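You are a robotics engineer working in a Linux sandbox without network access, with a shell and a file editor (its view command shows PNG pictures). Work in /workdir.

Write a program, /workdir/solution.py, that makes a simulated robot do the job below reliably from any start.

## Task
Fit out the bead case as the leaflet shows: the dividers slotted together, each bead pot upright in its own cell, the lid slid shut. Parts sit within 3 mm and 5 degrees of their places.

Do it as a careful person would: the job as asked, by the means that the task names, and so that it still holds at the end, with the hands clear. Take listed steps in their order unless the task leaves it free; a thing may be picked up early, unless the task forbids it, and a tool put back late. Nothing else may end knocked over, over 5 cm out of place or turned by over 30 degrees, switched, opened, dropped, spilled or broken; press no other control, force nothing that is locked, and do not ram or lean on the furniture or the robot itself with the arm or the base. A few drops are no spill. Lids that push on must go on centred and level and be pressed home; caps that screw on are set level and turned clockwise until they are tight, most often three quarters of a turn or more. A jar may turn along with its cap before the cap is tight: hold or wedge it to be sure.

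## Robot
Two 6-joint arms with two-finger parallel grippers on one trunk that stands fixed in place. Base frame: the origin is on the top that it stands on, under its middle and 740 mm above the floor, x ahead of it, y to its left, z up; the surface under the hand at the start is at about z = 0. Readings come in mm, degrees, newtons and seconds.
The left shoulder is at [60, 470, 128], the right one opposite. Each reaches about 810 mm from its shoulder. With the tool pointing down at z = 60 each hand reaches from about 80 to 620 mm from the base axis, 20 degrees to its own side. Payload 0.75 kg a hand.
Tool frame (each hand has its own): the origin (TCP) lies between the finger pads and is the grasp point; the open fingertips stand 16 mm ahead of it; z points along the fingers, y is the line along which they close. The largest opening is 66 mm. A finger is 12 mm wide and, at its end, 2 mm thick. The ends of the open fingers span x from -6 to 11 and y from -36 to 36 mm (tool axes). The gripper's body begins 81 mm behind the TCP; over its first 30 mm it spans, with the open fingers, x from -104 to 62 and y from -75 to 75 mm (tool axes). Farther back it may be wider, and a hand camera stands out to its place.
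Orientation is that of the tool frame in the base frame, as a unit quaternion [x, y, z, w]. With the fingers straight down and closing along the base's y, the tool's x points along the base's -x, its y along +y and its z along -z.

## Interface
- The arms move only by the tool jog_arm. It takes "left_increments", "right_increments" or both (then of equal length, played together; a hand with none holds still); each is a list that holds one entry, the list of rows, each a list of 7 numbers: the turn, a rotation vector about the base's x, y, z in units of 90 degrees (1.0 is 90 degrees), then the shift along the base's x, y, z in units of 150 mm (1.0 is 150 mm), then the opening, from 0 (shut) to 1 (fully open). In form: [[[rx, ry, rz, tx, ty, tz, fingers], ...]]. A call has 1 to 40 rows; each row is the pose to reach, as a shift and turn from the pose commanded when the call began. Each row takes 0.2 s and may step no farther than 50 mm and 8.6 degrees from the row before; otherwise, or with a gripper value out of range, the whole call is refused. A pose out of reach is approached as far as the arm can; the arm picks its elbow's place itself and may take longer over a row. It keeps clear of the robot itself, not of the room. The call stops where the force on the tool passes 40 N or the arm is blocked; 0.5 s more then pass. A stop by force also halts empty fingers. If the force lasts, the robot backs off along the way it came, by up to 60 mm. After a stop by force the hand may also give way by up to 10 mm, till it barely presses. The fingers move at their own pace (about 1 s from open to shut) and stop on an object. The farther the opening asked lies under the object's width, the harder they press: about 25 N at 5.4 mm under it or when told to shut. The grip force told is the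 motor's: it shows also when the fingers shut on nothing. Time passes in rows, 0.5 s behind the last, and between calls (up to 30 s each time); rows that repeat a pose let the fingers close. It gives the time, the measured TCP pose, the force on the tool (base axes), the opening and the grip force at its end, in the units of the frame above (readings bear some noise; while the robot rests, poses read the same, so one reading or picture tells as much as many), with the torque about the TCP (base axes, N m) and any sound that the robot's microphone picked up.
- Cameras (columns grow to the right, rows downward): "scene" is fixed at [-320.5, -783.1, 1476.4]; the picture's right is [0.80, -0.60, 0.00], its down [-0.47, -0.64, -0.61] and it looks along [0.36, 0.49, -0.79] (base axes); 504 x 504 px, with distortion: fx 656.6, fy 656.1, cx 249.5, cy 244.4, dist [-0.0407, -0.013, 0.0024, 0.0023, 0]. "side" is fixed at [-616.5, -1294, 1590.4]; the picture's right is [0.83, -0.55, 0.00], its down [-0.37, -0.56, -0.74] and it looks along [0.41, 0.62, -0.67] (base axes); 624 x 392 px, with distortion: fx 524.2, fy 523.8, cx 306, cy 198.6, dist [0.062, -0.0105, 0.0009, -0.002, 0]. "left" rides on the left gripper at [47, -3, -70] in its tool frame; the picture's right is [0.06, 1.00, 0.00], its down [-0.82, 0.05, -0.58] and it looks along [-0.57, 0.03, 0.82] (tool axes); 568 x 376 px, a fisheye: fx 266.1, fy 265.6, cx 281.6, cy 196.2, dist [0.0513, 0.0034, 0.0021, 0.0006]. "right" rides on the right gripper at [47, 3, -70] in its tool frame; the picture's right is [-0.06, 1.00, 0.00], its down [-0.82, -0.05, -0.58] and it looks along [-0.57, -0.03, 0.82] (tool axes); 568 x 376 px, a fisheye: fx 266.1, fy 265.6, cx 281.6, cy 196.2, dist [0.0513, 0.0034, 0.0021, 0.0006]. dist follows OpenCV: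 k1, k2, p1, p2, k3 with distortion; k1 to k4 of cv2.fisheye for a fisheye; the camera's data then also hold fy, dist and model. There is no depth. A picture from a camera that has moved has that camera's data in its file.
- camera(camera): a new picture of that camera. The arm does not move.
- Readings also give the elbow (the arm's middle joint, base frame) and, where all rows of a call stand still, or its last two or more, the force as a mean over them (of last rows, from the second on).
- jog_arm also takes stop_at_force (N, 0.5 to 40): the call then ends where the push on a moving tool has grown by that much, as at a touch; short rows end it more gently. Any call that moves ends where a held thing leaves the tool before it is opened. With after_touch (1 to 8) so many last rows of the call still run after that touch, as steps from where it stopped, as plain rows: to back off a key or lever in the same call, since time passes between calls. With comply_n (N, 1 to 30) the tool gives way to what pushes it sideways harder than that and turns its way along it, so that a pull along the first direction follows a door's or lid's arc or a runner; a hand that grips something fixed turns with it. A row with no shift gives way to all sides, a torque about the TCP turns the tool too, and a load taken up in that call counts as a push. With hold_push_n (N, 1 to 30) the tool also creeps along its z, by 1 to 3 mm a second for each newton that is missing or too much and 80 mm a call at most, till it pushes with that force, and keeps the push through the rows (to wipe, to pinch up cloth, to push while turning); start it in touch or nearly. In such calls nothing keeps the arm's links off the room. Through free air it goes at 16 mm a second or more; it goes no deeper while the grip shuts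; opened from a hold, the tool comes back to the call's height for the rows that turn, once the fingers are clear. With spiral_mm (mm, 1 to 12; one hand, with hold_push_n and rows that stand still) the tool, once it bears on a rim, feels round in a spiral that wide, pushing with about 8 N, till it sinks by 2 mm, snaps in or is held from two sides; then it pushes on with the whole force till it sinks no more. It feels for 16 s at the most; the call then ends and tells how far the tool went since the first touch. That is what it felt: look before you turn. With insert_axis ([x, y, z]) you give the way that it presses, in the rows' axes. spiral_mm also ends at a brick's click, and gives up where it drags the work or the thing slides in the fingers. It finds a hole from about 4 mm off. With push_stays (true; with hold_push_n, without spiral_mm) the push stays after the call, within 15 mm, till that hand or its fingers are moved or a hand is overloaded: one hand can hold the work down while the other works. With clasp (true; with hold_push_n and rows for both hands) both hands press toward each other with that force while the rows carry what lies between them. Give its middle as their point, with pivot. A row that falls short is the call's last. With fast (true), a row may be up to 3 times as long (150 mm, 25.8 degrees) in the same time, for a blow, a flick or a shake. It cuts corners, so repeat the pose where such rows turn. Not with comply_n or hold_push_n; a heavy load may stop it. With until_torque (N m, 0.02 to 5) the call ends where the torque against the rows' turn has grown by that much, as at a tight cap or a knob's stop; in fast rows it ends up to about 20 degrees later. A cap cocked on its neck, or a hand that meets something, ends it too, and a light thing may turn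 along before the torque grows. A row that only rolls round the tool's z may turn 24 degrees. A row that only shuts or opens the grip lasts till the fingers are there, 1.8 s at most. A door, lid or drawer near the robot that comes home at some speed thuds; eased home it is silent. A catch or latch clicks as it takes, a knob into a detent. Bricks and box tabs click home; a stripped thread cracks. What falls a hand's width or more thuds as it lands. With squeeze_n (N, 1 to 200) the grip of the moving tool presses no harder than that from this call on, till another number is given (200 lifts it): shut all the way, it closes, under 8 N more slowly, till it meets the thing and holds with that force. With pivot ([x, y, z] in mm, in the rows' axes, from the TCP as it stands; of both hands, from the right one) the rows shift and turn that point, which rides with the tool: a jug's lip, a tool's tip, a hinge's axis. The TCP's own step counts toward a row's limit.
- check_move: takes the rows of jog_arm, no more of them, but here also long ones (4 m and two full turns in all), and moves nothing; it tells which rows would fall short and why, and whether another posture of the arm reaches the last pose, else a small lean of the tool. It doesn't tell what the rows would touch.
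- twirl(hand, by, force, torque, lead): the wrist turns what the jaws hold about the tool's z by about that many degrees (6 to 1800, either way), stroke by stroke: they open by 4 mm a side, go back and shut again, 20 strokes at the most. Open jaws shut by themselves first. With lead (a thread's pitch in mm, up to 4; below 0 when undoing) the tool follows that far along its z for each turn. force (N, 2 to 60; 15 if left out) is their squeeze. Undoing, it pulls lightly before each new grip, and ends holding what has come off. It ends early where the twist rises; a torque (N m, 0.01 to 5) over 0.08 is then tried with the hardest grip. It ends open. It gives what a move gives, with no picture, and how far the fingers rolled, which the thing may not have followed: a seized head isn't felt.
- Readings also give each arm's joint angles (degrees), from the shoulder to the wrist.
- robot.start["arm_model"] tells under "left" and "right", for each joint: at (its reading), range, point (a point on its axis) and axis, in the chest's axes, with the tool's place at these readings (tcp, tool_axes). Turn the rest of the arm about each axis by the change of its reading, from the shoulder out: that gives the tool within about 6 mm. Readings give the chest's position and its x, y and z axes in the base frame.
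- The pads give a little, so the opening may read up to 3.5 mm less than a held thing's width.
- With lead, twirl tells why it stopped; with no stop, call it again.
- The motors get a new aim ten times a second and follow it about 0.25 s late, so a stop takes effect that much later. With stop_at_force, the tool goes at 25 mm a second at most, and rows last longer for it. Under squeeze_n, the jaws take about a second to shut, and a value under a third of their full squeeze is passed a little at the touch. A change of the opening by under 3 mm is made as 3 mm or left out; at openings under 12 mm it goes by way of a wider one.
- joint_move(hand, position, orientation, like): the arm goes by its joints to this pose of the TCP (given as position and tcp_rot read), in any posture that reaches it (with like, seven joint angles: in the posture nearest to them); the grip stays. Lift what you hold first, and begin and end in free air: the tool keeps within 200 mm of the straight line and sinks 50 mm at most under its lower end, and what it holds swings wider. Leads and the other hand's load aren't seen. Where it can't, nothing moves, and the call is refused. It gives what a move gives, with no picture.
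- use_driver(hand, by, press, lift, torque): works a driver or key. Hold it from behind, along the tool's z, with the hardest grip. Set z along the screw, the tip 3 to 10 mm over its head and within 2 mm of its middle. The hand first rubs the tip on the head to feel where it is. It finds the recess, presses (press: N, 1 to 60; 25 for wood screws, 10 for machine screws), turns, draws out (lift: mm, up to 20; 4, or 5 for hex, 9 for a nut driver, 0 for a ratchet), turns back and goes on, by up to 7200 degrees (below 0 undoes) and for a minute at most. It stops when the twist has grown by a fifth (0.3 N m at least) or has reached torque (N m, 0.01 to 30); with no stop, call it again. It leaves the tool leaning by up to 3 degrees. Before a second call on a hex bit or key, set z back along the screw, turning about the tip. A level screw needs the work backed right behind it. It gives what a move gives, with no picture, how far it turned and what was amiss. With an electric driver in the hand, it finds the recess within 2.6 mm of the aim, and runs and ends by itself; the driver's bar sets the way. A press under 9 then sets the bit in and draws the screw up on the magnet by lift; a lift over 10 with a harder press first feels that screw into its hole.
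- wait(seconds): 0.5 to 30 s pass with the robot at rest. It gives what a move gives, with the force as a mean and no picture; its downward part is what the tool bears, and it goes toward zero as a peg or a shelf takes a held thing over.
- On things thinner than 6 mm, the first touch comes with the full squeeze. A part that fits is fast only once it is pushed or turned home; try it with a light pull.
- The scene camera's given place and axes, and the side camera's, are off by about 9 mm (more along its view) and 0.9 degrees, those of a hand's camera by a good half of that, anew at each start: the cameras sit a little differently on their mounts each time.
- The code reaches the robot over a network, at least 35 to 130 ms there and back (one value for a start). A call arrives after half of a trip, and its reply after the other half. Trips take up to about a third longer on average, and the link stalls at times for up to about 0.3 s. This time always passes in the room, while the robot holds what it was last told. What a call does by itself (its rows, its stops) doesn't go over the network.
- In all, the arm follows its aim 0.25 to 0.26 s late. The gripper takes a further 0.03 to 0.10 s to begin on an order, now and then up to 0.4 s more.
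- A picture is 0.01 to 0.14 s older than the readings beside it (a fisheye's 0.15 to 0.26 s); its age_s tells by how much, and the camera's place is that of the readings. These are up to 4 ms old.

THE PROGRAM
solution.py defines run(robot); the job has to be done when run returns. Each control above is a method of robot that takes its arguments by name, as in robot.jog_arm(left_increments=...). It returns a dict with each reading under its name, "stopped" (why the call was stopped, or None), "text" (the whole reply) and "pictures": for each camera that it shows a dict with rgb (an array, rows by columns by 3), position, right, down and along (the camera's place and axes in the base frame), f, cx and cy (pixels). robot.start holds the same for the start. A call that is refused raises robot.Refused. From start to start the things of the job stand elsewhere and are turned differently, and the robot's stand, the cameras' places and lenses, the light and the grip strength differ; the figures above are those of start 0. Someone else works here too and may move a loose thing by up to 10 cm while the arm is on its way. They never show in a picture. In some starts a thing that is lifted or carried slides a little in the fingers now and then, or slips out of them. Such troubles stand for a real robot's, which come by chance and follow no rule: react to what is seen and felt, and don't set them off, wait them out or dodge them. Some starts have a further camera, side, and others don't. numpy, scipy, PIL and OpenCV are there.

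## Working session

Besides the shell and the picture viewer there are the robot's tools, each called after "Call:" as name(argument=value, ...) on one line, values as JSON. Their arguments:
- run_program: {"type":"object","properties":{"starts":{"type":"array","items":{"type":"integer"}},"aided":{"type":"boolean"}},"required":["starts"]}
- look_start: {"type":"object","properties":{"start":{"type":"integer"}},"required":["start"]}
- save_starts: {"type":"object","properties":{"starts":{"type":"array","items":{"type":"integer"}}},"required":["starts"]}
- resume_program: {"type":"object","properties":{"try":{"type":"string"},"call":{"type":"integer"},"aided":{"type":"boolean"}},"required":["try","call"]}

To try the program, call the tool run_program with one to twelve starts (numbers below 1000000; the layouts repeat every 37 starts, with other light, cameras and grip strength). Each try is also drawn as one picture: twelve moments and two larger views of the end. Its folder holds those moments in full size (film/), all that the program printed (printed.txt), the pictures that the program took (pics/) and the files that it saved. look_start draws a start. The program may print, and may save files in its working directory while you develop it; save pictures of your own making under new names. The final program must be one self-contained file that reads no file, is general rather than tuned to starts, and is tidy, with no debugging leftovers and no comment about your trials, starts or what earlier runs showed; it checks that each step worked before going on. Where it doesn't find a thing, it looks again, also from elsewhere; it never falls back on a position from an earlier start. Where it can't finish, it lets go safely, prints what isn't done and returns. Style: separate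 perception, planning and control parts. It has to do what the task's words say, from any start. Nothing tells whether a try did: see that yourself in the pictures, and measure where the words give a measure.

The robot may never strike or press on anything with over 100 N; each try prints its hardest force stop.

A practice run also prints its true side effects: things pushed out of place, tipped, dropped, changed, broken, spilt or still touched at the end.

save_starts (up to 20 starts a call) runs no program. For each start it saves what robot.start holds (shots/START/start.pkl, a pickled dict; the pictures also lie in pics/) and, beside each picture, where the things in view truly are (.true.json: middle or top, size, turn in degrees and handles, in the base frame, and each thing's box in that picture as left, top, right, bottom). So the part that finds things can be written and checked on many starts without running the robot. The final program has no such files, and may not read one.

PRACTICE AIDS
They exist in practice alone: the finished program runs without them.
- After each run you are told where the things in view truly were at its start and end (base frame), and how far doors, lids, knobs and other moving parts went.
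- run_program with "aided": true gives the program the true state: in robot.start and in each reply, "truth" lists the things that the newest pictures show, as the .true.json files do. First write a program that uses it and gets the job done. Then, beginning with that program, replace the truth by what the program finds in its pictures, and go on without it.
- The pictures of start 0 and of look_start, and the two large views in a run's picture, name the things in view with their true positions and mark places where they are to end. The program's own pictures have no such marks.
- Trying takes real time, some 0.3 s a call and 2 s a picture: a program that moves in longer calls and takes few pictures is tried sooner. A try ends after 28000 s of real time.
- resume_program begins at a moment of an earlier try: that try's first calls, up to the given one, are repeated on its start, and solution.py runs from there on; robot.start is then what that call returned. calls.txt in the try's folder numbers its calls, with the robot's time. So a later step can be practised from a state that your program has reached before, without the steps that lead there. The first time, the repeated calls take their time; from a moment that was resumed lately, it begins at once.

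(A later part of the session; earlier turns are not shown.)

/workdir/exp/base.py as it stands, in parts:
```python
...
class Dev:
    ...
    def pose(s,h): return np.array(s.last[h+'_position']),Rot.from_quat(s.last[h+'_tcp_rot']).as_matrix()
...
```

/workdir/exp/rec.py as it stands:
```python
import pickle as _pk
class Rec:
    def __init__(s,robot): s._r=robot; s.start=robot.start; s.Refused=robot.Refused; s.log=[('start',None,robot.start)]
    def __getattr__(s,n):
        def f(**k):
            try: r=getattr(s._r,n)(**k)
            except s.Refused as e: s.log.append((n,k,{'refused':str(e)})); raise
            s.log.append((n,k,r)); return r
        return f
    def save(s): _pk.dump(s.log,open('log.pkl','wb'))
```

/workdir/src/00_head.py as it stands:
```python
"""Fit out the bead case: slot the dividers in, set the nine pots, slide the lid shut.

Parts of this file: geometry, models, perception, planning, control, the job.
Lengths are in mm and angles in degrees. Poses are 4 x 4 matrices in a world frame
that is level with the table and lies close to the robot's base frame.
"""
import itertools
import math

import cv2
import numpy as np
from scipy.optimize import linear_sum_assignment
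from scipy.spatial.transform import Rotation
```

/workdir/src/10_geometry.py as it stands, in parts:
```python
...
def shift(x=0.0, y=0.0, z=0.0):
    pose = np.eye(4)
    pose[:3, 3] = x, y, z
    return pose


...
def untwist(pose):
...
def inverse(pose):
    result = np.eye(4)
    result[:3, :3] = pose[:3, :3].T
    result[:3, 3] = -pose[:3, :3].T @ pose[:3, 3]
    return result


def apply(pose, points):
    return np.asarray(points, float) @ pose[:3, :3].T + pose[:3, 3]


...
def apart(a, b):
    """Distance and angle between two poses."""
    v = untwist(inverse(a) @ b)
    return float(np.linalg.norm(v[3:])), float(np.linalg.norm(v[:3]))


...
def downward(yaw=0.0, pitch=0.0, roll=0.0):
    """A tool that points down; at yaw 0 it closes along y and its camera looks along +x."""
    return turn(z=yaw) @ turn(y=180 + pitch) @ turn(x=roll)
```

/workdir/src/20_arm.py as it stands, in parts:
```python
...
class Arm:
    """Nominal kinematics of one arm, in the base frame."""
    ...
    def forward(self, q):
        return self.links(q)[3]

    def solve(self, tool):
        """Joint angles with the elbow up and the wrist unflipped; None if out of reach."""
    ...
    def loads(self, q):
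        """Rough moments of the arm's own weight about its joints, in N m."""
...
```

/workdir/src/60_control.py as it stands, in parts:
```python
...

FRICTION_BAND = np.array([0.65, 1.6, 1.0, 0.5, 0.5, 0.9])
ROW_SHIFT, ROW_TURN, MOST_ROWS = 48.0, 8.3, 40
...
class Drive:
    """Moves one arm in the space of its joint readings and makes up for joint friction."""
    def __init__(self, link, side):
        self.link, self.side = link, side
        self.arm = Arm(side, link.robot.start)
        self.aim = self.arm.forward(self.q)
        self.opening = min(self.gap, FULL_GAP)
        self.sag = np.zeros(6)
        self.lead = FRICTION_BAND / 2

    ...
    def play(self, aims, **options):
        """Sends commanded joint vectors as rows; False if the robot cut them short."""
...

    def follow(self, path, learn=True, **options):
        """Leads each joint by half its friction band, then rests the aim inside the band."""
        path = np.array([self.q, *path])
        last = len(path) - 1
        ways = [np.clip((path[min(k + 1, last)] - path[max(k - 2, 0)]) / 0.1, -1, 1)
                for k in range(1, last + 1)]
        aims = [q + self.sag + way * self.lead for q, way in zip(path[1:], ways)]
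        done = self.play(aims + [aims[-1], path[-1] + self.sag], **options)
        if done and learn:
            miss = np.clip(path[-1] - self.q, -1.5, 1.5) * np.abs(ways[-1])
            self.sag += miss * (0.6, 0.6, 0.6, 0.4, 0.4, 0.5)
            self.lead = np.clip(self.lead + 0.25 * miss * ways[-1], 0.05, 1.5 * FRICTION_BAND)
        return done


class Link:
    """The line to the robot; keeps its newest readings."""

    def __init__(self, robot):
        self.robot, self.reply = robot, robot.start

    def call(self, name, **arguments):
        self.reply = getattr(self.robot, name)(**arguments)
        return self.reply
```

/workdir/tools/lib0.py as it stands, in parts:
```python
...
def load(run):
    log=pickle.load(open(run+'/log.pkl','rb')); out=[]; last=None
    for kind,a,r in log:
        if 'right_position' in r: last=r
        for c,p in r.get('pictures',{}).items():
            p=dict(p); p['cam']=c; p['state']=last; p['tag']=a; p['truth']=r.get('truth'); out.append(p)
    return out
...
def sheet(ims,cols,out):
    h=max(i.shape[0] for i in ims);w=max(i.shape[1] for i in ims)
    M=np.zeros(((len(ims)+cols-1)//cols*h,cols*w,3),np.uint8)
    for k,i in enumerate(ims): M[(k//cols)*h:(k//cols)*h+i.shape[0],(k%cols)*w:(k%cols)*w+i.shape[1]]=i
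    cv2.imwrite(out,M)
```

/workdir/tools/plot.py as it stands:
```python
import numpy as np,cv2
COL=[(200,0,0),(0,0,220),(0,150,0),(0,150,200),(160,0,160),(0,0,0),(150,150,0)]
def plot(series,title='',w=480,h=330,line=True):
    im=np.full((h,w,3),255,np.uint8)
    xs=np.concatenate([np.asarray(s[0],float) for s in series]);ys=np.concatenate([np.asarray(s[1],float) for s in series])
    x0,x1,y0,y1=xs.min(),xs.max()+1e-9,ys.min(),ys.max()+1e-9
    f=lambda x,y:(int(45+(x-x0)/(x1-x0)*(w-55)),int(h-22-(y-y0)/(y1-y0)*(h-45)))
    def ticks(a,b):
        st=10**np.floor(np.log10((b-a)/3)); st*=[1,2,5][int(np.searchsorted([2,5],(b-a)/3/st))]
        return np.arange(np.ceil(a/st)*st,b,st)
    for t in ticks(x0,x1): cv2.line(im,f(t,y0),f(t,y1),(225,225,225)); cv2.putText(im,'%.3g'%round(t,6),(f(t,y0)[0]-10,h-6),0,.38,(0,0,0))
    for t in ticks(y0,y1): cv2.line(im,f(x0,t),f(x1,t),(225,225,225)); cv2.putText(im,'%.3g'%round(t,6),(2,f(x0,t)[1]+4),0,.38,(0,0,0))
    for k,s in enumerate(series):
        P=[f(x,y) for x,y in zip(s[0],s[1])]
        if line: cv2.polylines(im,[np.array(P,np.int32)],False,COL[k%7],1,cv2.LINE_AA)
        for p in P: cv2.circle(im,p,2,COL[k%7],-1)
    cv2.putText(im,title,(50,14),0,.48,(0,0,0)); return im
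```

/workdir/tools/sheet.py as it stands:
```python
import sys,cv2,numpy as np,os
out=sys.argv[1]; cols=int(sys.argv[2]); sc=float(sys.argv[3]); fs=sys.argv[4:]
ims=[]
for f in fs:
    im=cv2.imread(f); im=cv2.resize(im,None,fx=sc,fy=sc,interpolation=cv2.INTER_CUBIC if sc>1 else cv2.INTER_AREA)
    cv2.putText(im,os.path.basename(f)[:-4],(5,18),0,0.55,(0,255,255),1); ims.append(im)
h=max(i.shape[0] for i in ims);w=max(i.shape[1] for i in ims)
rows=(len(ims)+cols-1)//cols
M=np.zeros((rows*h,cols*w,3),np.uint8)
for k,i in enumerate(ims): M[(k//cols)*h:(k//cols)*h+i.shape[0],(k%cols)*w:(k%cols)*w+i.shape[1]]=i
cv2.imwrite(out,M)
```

View /workdir/view/a.png

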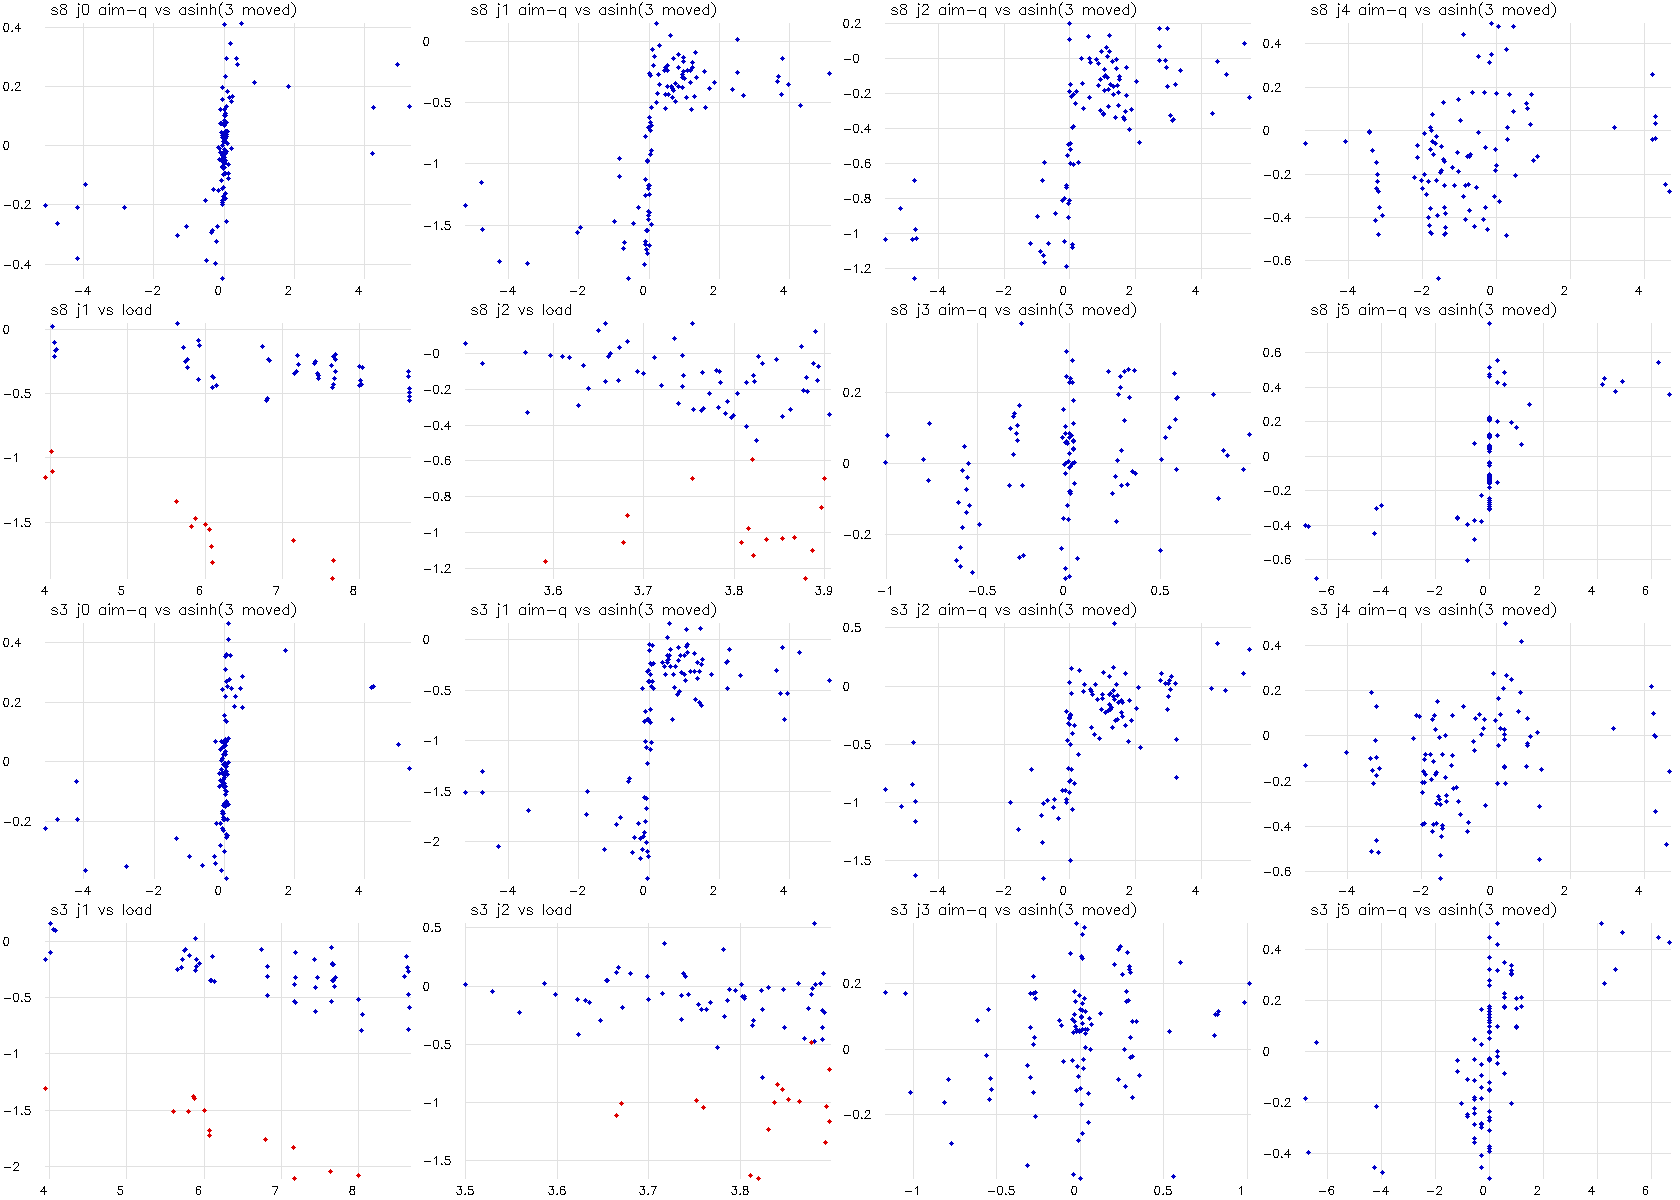

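```bash
cd /workdir; cat > /tmp/c2.py <<'E'
import pickle,numpy as np,sys; sys.path.insert(0,'tools'); sys.path.insert(0,'.')
from plot import *; from lib0 import sheet; import solution as S
np.set_printoptions(precision=2,suppress=True,linewidth=200)
ims=[]
for s in(8,):
    d=pickle.load(open(f'runs/010_start{s}/data.pkl','rb')); log=pickle.load(open(f'runs/010_start{s}/log.pkl','rb')); A=S.Arm('right',log[0][2])
    jogs=[r for n,k,r in log if n=='jog_arm']
    sag=np.zeros(6); X=[];Y=[];L=[];Q=[]
    for (tag,q0,q1,q,e,s2,l2),r in zip(d,jogs):
        G=A.forward(q); J=np.array([np.r_[np.radians(S.untwist(A.forward(q+dq)@S.inverse(G))[:3]),(A.forward(q+dq)-G)[:3,3]/1000] for dq in np.eye(6)*.01]).T/np.radians(.01)
        Y.append(J.T@np.r_[r['right_torque'],r['right_ft_force']]); X.append(q1+sag-q); sag=s2; L.append(A.loads(q)); Q.append(q)
    X,Y,L=map(np.array,(X,Y,L)); Rs=[]
    for j in range(6):
        M=np.c_[Y[:,j],L[:,j],np.ones(len(X))]; c=np.linalg.lstsq(M,X[:,j],rcond=None)[0]; Rs.append(X[:,j]-M@c); print(j,c,Rs[-1].std())
        ims.append(plot([(X[:,j]-c[1]*L[:,j],Y[:,j])],f's{s} j{j} torque vs aim-q',w=420,h=300,line=False))
    print(np.corrcoef(Rs))
sheet(ims,3,'view/a.png')
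E
python3 /tmp/c2.py
```

```text
0 [-0.06  0.   -0.02] 0.07639060839940026
1 [ 0.03 -0.1  -0.27] 0.1532593830898977
2 [-0.05 -0.06 -0.34] 0.14304554351271562
3 [-0.   62.24  0.01] 0.05266643231153681
4 [-0.15 12.57 -0.02] 0.1330740577544161
5 [-0.32  0.   -0.01] 0.091807190107501
[[ 1.   -0.12 -0.15 -0.05  0.16  0.35]
 [-0.12  1.   -0.22 -0.1   0.17  0.06]
 [-0.15 -0.22  1.    0.29 -0.71  0.02]
 [-0.05 -0.1   0.29  1.   -0.16 -0.21]
 [ 0.16  0.17 -0.71 -0.16  1.    0.01]
 [ 0.35  0.06  0.02 -0.21  0.01  1.  ]]
```

View /workdir/view/a.png

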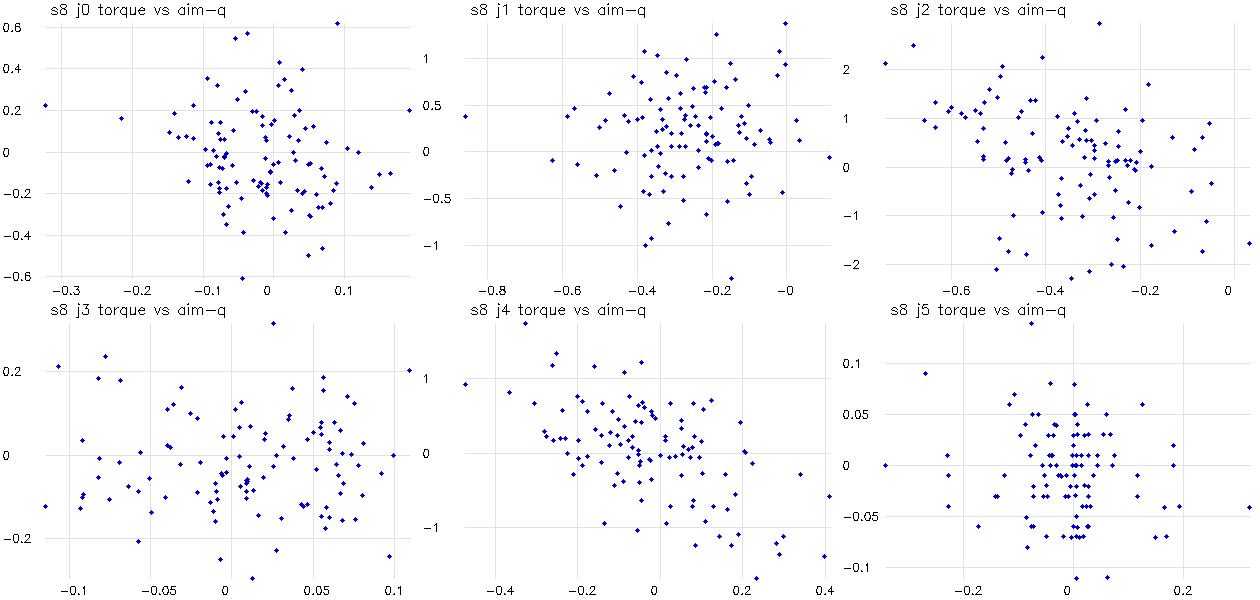

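```bash
cd /workdir; cat > exp/ctl.py <<'E'
def run(robot):
    robot=Rec(robot); np.set_printoptions(precision=2,suppress=True,linewidth=200)
    link=Link(robot); R=Drive(link,'right'); L=Drive(link,'left'); data=[]
    def jm(d,q):
        g=d.arm.forward(q); link.call('joint_move',hand=d.side,position=list(g[:3,3]),orientation=list(Rotation.from_matrix(g[:3,:3]).as_quat()),like=list(np.insert(q,2,0))); d.aim=g
    def step(d,goal,var,tag):
        q0=d.q; q1=d.arm.solve(goal); ld=d.arm.loads(q1); sag=-.148*ld*[0,1,1,0,0,0]; lead=np.array([.25,.3+.065*ld[1],.45,.12,.13,.42])
        way=np.clip((q1-q0)/.1,-1,1); a=lambda s,w=1:q0+(q1-q0)*s+sag+way*lead*w
        if var=='plain': d.play([a(1),a(1),a(1,0)])
        if var=='stay': d.play([a(1),a(1)])
        if var=='slow': d.play([a(0),a(.3),a(.55),a(.75),a(.9),a(1),a(1),a(1),a(1,0)])
        if var=='hammer': d.play([a(1,0),a(1,.8),a(1,.3),a(1),a(1,.4),a(1),a(1,.4),a(1),a(1,0)])
        if var=='joint': jm(d,a(1))
        if var=='dither':
            big=np.array([.25,.3+.065*ld[1],.45,.12,.13,.42]); sg=np.where(way>=0,1,-1)
            d.play([q1+sag+sg*big*k for k in(1.3,1.3,-1.15,-1.15,1,1,-.8,.6,-.4,0)])
        e=d.arm.forward(d.q)[:3,3]-goal[:3,3]; data.append((var,tag,q0,q1,d.q,e))
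    try:
        for d,y in((L,430),(R,-150)): jm(d,d.arm.solve(shift(330,y,280)@downward()))
        for var in 'plain stay slow hammer joint dither'.split():
            rng=np.random.default_rng(0)
            for k in range(4):
                g=shift(rng.uniform(250,420),rng.uniform(-280,-10),180)@downward(rng.choice([0,90,180-45])); jm(R,R.arm.solve(g))
                for j in range(3): step(R,g,var,'fix%d'%j)
                for j in range(8): step(R,shift(z=-4-4*j)@g,var,'down')
    finally: robot.save(); _pk.dump(data,open('data.pkl','wb'))
E
cat src/00_head.py src/10_geometry.py src/20_arm.py src/60_control.py exp/rec.py exp/ctl.py > solution.py
```

```text
(no output)
```

Call:
run_program(starts=[8], aided=true)

```text
start 8: the program ran to its end; ended at 518 s after 290 calls; force stops 0; side effects: none; picture: runs/011_start8/film.png
truly, at the start (base frame, mm): long divider middle [367.0, -255.0, 26.0], turned -90.0 degrees; long divider middle [399.0, -255.0, 26.0], turned -90.0 degrees; short divider middle [431.0, -255.0, 26.0], turned -90.0 degrees; short divider middle [463.0, -255.0, 26.0], turned -90.0 degrees; red bead pot middle [331.0, 161.0, 32.0], turned 158.0 degrees; orange bead pot middle [122.0, 207.0, 18.0], turned -87.0 degrees; yellow bead pot middle [458.0, 261.0, 32.0], turned -172.0 degrees; green bead pot middle [179.0, 389.0, 18.0], turned -173.0 degrees; teal bead pot middle [313.0, 280.0, 32.0], turned -102.0 degrees; blue bead pot middle [205.0, 134.0, 32.0], turned 25.0 degrees; purple bead pot middle [466.0, 17.0, 32.0], turned -91.0 degrees; pink bead pot middle [358.0, 341.0, 32.0], turned 25.0 degrees; white bead pot middle [461.0, 350.0, 32.0], turned 2.0 degrees; sliding lid middle [257.0,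 -255.0, 31.0], turned -90.0 degrees; wooden bead case middle [305.0, -10.0, 41.0], turned -90.0 degrees; green project board middle [325.0, -40.0, 11.0], turned -90.0 degrees
truly, at the end (base frame, mm): long divider middle [367.0, -255.0, 26.0], turned -90.0 degrees; long divider middle [399.0, -255.0, 26.0], turned -90.0 degrees; short divider middle [431.0, -255.0, 26.0], turned -90.0 degrees; short divider middle [463.0, -255.0, 26.0], turned -90.0 degrees; red bead pot middle [331.0, 161.0, 32.0], turned 158.0 degrees; orange bead pot middle [122.0, 207.0, 18.0], turned -87.0 degrees; yellow bead pot middle [458.0, 261.0, 32.0], turned -172.0 degrees; green bead pot middle [179.0, 389.0, 18.0], turned -173.0 degrees; teal bead pot middle [313.0, 280.0, 32.0], turned -102.0 degrees; blue bead pot middle [205.0, 134.0, 32.0], turned 25.0 degrees; purple bead pot middle [466.0, 17.0, 32.0], turned -91.0 degrees; pink bead pot middle [358.0, 341.0, 32.0], turned 25.0 degrees; white bead pot middle [461.0, 350.0, 32.0], turned 2.0 degrees; sliding lid middle [257.0, -255.0, 31.0], turned -90.0 degrees; wooden bead case middle [305.0, -10.0, 41.0], turned -90.0 degrees; green project board middle [325.0, -40.0, 11.0], turned -90.0 degrees
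```

```bash
cd /workdir; cat > /tmp/c3.py <<'E'
import pickle,numpy as np,sys
np.set_printoptions(precision=2,suppress=True,linewidth=200)
d=pickle.load(open(sys.argv[1]+'/data.pkl','rb'))
for var in dict.fromkeys(x[0] for x in d):
    for tags in(('fix1','fix2'),('down',)):
        D=[x for x in d if x[0]==var and x[1] in tags]; e=np.array([x[5] for x in D]); dq=np.array([x[4]-x[3] for x in D]); print('%-7s'%var,tags[0],'mean',e.mean(0),'sd',e.std(0),'dq mean',dq.mean(0),'sd',dq.std(0))
E
python3 /tmp/c3.py runs/011_start8
```

```text
plain   fix1 mean [ 0.14  0.25 -0.39] sd [0.28 0.78 1.06] dq mean [-0.01  0.05 -0.    0.06 -0.06  0.03] sd [0.04 0.12 0.31 0.07 0.25 0.11]
plain   down mean [ 0.14  0.07 -0.28] sd [0.49 0.72 1.08] dq mean [-0.    0.03  0.    0.   -0.01 -0.01] sd [0.03 0.11 0.25 0.08 0.15 0.06]
stay    fix1 mean [-0.17  0.24 -0.08] sd [0.36 0.64 1.66] dq mean [ 0.04  0.03 -0.04 -0.02 -0.01  0.05] sd [0.02 0.06 0.33 0.1  0.18 0.13]
stay    down mean [-0.08  0.22 -0.02] sd [0.34 0.29 1.18] dq mean [ 0.02  0.04 -0.05  0.01  0.01  0.02] sd [0.02 0.14 0.26 0.07 0.21 0.05]
slow    fix1 mean [-0.12 -0.12 -0.04] sd [0.62 0.66 0.95] dq mean [-0.   -0.    0.01  0.01  0.04 -0.04] sd [0.04 0.17 0.25 0.1  0.13 0.2 ]
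slow    down mean [-0.11 -0.07 -0.  ] sd [0.48 0.67 1.09] dq mean [ 0.01  0.    0.01  0.01  0.03 -0.01] sd [0.02 0.12 0.22 0.11 0.21 0.07]
hammer  fix1 mean [ 0.07  0.27 -0.39] sd [0.34 0.44 1.14] dq mean [ 0.01  0.01  0.06  0.   -0.11  0.03] sd [0.02 0.04 0.22 0.06 0.23 0.08]
hammer  down mean [-0.35 -0.35 -0.66] sd [0.45 0.62 0.9 ] dq mean [ 0.   -0.01  0.13  0.01  0.    0.02] sd [0.02 0.08 0.13 0.08 0.18 0.04]
joint   fix1 mean [ 0.11 -0.05  0.13] sd [0.3  0.34 1.08] dq mean [-0.01 -0.02 -0.01 -0.01 -0.01  0.03] sd [0.01 0.12 0.09 0.07 0.11 0.09]
joint   down mean [0.15 0.08 0.06] sd [0.37 0.29 0.95] dq mean [-0.01 -0.02  0.02  0.   -0.07 -0.  ] sd [0.01 0.11 0.22 0.11 0.19 0.05]
dither  fix1 mean [ 0.02 -0.02 -0.28] sd [0.35 0.43 0.81] dq mean [-0.02  0.05 -0.03  0.05  0.04 -0.  ] sd [0.06 0.08 0.17 0.09 0.19 0.06]
dither  down mean [-0.13 -0.08 -0.2 ] sd [0.53 0.57 0.77] dq mean [ 0.01  0.    0.04  0.02  0.   -0.03] sd [0.04 0.13 0.19 0.08 0.16 0.07]
```

```bash
cd /workdir
python3 tools/sheet.py view/a.png 3 1 runs/005_start8/pics/{005,008,010,013}_left.png runs/005_start8/pics/014_scene.png start0/pics/000_side.png
```

```text
(no output)
```

View /workdir/view/a.png

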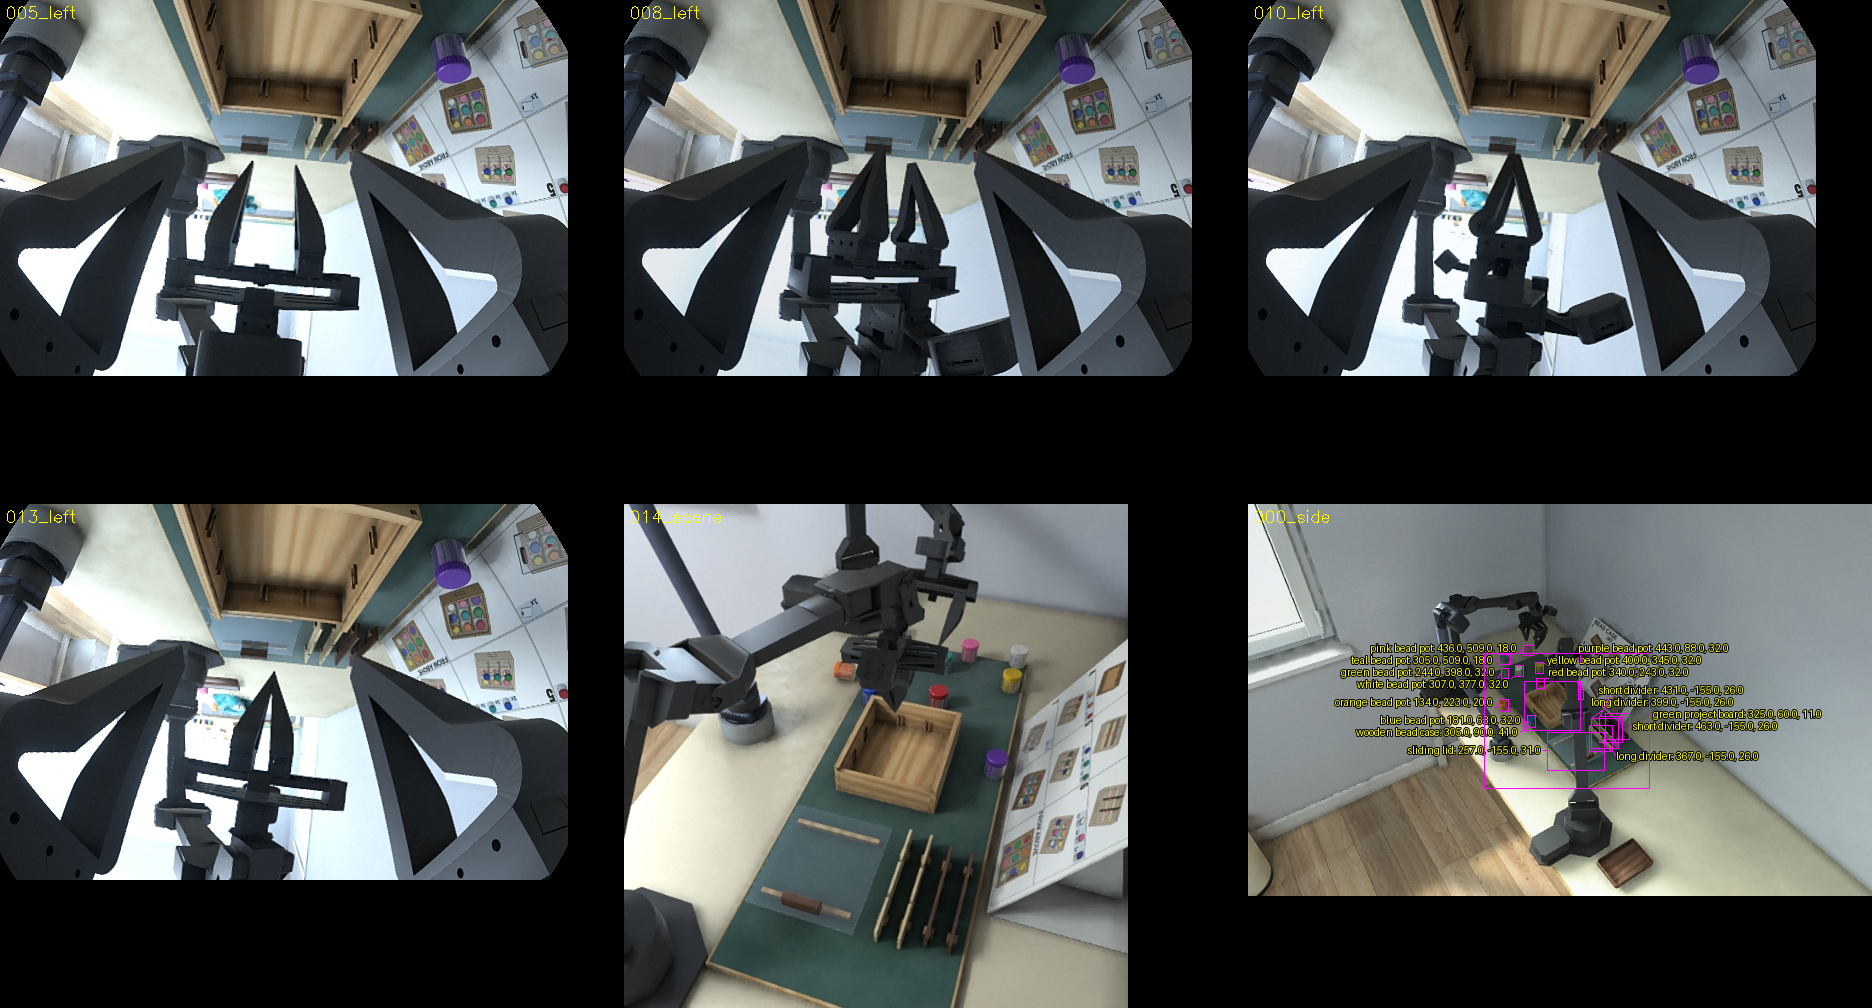

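```bash
cd /workdir; python3 - <<'E'
import re
s=open('src/60_control.py').read()
a=s.index('    def follow('); b=s.index('class Link')
s=s[:a]+'''    def follow(self, path, learn=True, **options):
        """Leads each joint by its sag and friction, then rests the aim inside the band."""
        path = np.array([self.q, *path])
        last = len(path) - 1
        aims = []
        for k in range(1, last + 1):
            load = self.arm.loads(path[k])
            way = np.clip((path[min(k + 1, last)] - path[max(k - 2, 0)]) / 0.1, -1, 1)
            rest = path[k] + SAG * load + self.bias
            aims.append(rest + way * (FRICTION + LOADED_FRICTION * load) * self.grit)
        done = self.play(aims + [aims[-1], rest], **options)
        if done and learn:
            miss = np.clip(path[-1] - self.q, -0.5, 0.5) * np.abs(way)
            self.bias += 0.12 * miss
            self.grit = np.clip(self.grit + 0.15 * miss * way, 0.4, 2.0)
        return done

    def anchor(self):
        """Gives the arm an absolute aim, so that later increments start from a known pose."""
        q = self.arm.solve(shift(z=10) @ self.arm.forward(self.q))
        aim = self.arm.forward(q)
        self.link.call("joint_move", hand=self.side, position=aim[:3, 3].tolist(),
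                       orientation=Rotation.from_matrix(aim[:3, :3]).as_quat().tolist(),
                       like=np.insert(q, 2, 0).tolist())
        self.aim = aim


'''+s[b:]
s=s.replace('FRICTION_BAND = np.array([0.65, 1.6, 1.0, 0.5, 0.5, 0.9])','''SAG = np.array([0, -0.148, -0.148, 0, 0, 0])
FRICTION = np.array([0.25, 0.3, 0.45, 0.12, 0.13, 0.42])
LOADED_FRICTION = np.array([0, 0.065, 0, 0, 0, 0])''').replace('''        self.sag = np.zeros(6)
        self.lead = FRICTION_BAND / 2''','''        self.bias, self.grit = np.zeros(6), np.ones(6)''')
open('src/60_control.py','w').write(s)
E
cat > exp/collect.py <<'E'
def run(robot):
    robot=Rec(robot); link=Link(robot); D={h:Drive(link,h) for h in('left','right')}; rng=np.random.default_rng(2)
    truth=robot.start['truth']; cy=[t for t in truth if 'case' in t['name']][0]['centre'][1]
    def ok(d,g):
        q=d.arm.solve(g)
        return q is not None and (q>d.arm.limits[:,0]+8).all() and (q<d.arm.limits[:,1]-8).all() and q[4]>20 and abs(q[3])<75 and q[2]>32
    def go(d,g,low=False):
        if not ok(d,g): return False
        q0=d.q; q1=d.arm.solve(g); dist,ang=apart(d.arm.forward(q0),g); n=max(2,math.ceil(dist/35),math.ceil(np.abs(q1-q0).max()/7))
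        path=[q0+(q1-q0)*s for s in np.arange(1,n+1)/n]
        if not low and min(d.arm.forward(q)[2,3] for q in path)<105: return False
        if not d.follow(path): print('cut short',link.reply['stopped'])
        return True
    def shot(d,tag): link.robot.camera(camera=d.side); robot.log[-1][1]['tag']=tag
    def aimed(target,yaw,pitch,roll,dist):
        R=downward(yaw,pitch,roll); cam=np.array(target)-apply(R,[-.3,0,.954])*dist
        return shift(*(cam-apply(R,[47,0,-70])))@R
    try:
        for h,y in(('left',430),('right',-430)):
            d=D[h]; d.anchor(); p=d.aim[:3,3]; go(d,shift(p[0],p[1],285)@downward()); go(d,shift(330,y,290)@downward())
        for h,sg in(('right',-1),('left',1)):
            d=D[h]
            go(d,shift(290,sg*70+30,270)@downward()); shot(d,'over')
            n=0
            while n<7:
                g=aimed([305+rng.uniform(-25,25),cy+rng.uniform(-25,25),50],rng.uniform(-180,180),rng.uniform(-20,30),rng.uniform(-25,25),rng.uniform(190,290))
                back=apply(g,[0,0,-150])
                if g[2,3]<125 or max(g[0,3],back[0])>420 or min(g[0,3],back[0])<170: continue
                if go(d,g): shot(d,'cal'); n+=1
            if h=='right':
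                for t,yaw,pitch,dist in(((415,cy-245,30),0,0,230),((415,cy-245,30),90,0,230),((257,cy-245,25),90,0,260),((257,cy-300,25),180,0,200)):
                    if go(d,aimed(t,yaw,pitch,0,dist)): shot(d,'rack')
            else:
                for x,y in((430,400),(430,200),(400,30),(230,0),(240,200),(250,400)):
                    for z in(280,250,220):
                        if go(d,shift(x,y,z)@downward(0,8 if x<300 else 0)): shot(d,'survey'); break
                pots=sorted([t for t in truth if 'pot' in t['name'] and t['centre'][1]>120],key=lambda t:-(t['tilt']>0)*2-any(c in t['name'] for c in('white','green','teal'))-rng.random()*1.5)
                for t in pots[:4]:
                    c=t['centre']; yaw=180 if c[0]<230 else 0
                    for yaw in(yaw,yaw-60,yaw-120):
                        if go(d,shift(*c[:2],200)@downward(yaw)):
                            go(d,shift(*c[:2],115)@downward(yaw),True); shot(d,'close '+t['name']); go(d,shift(*c[:2],200)@downward(yaw),True); break
            go(d,shift(330,sg*430,290)@downward())
    finally: robot.save()
E
cat src/00_head.py src/10_geometry.py src/20_arm.py src/60_control.py exp/rec.py exp/collect.py > solution.py
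```

```text
(no output)
```

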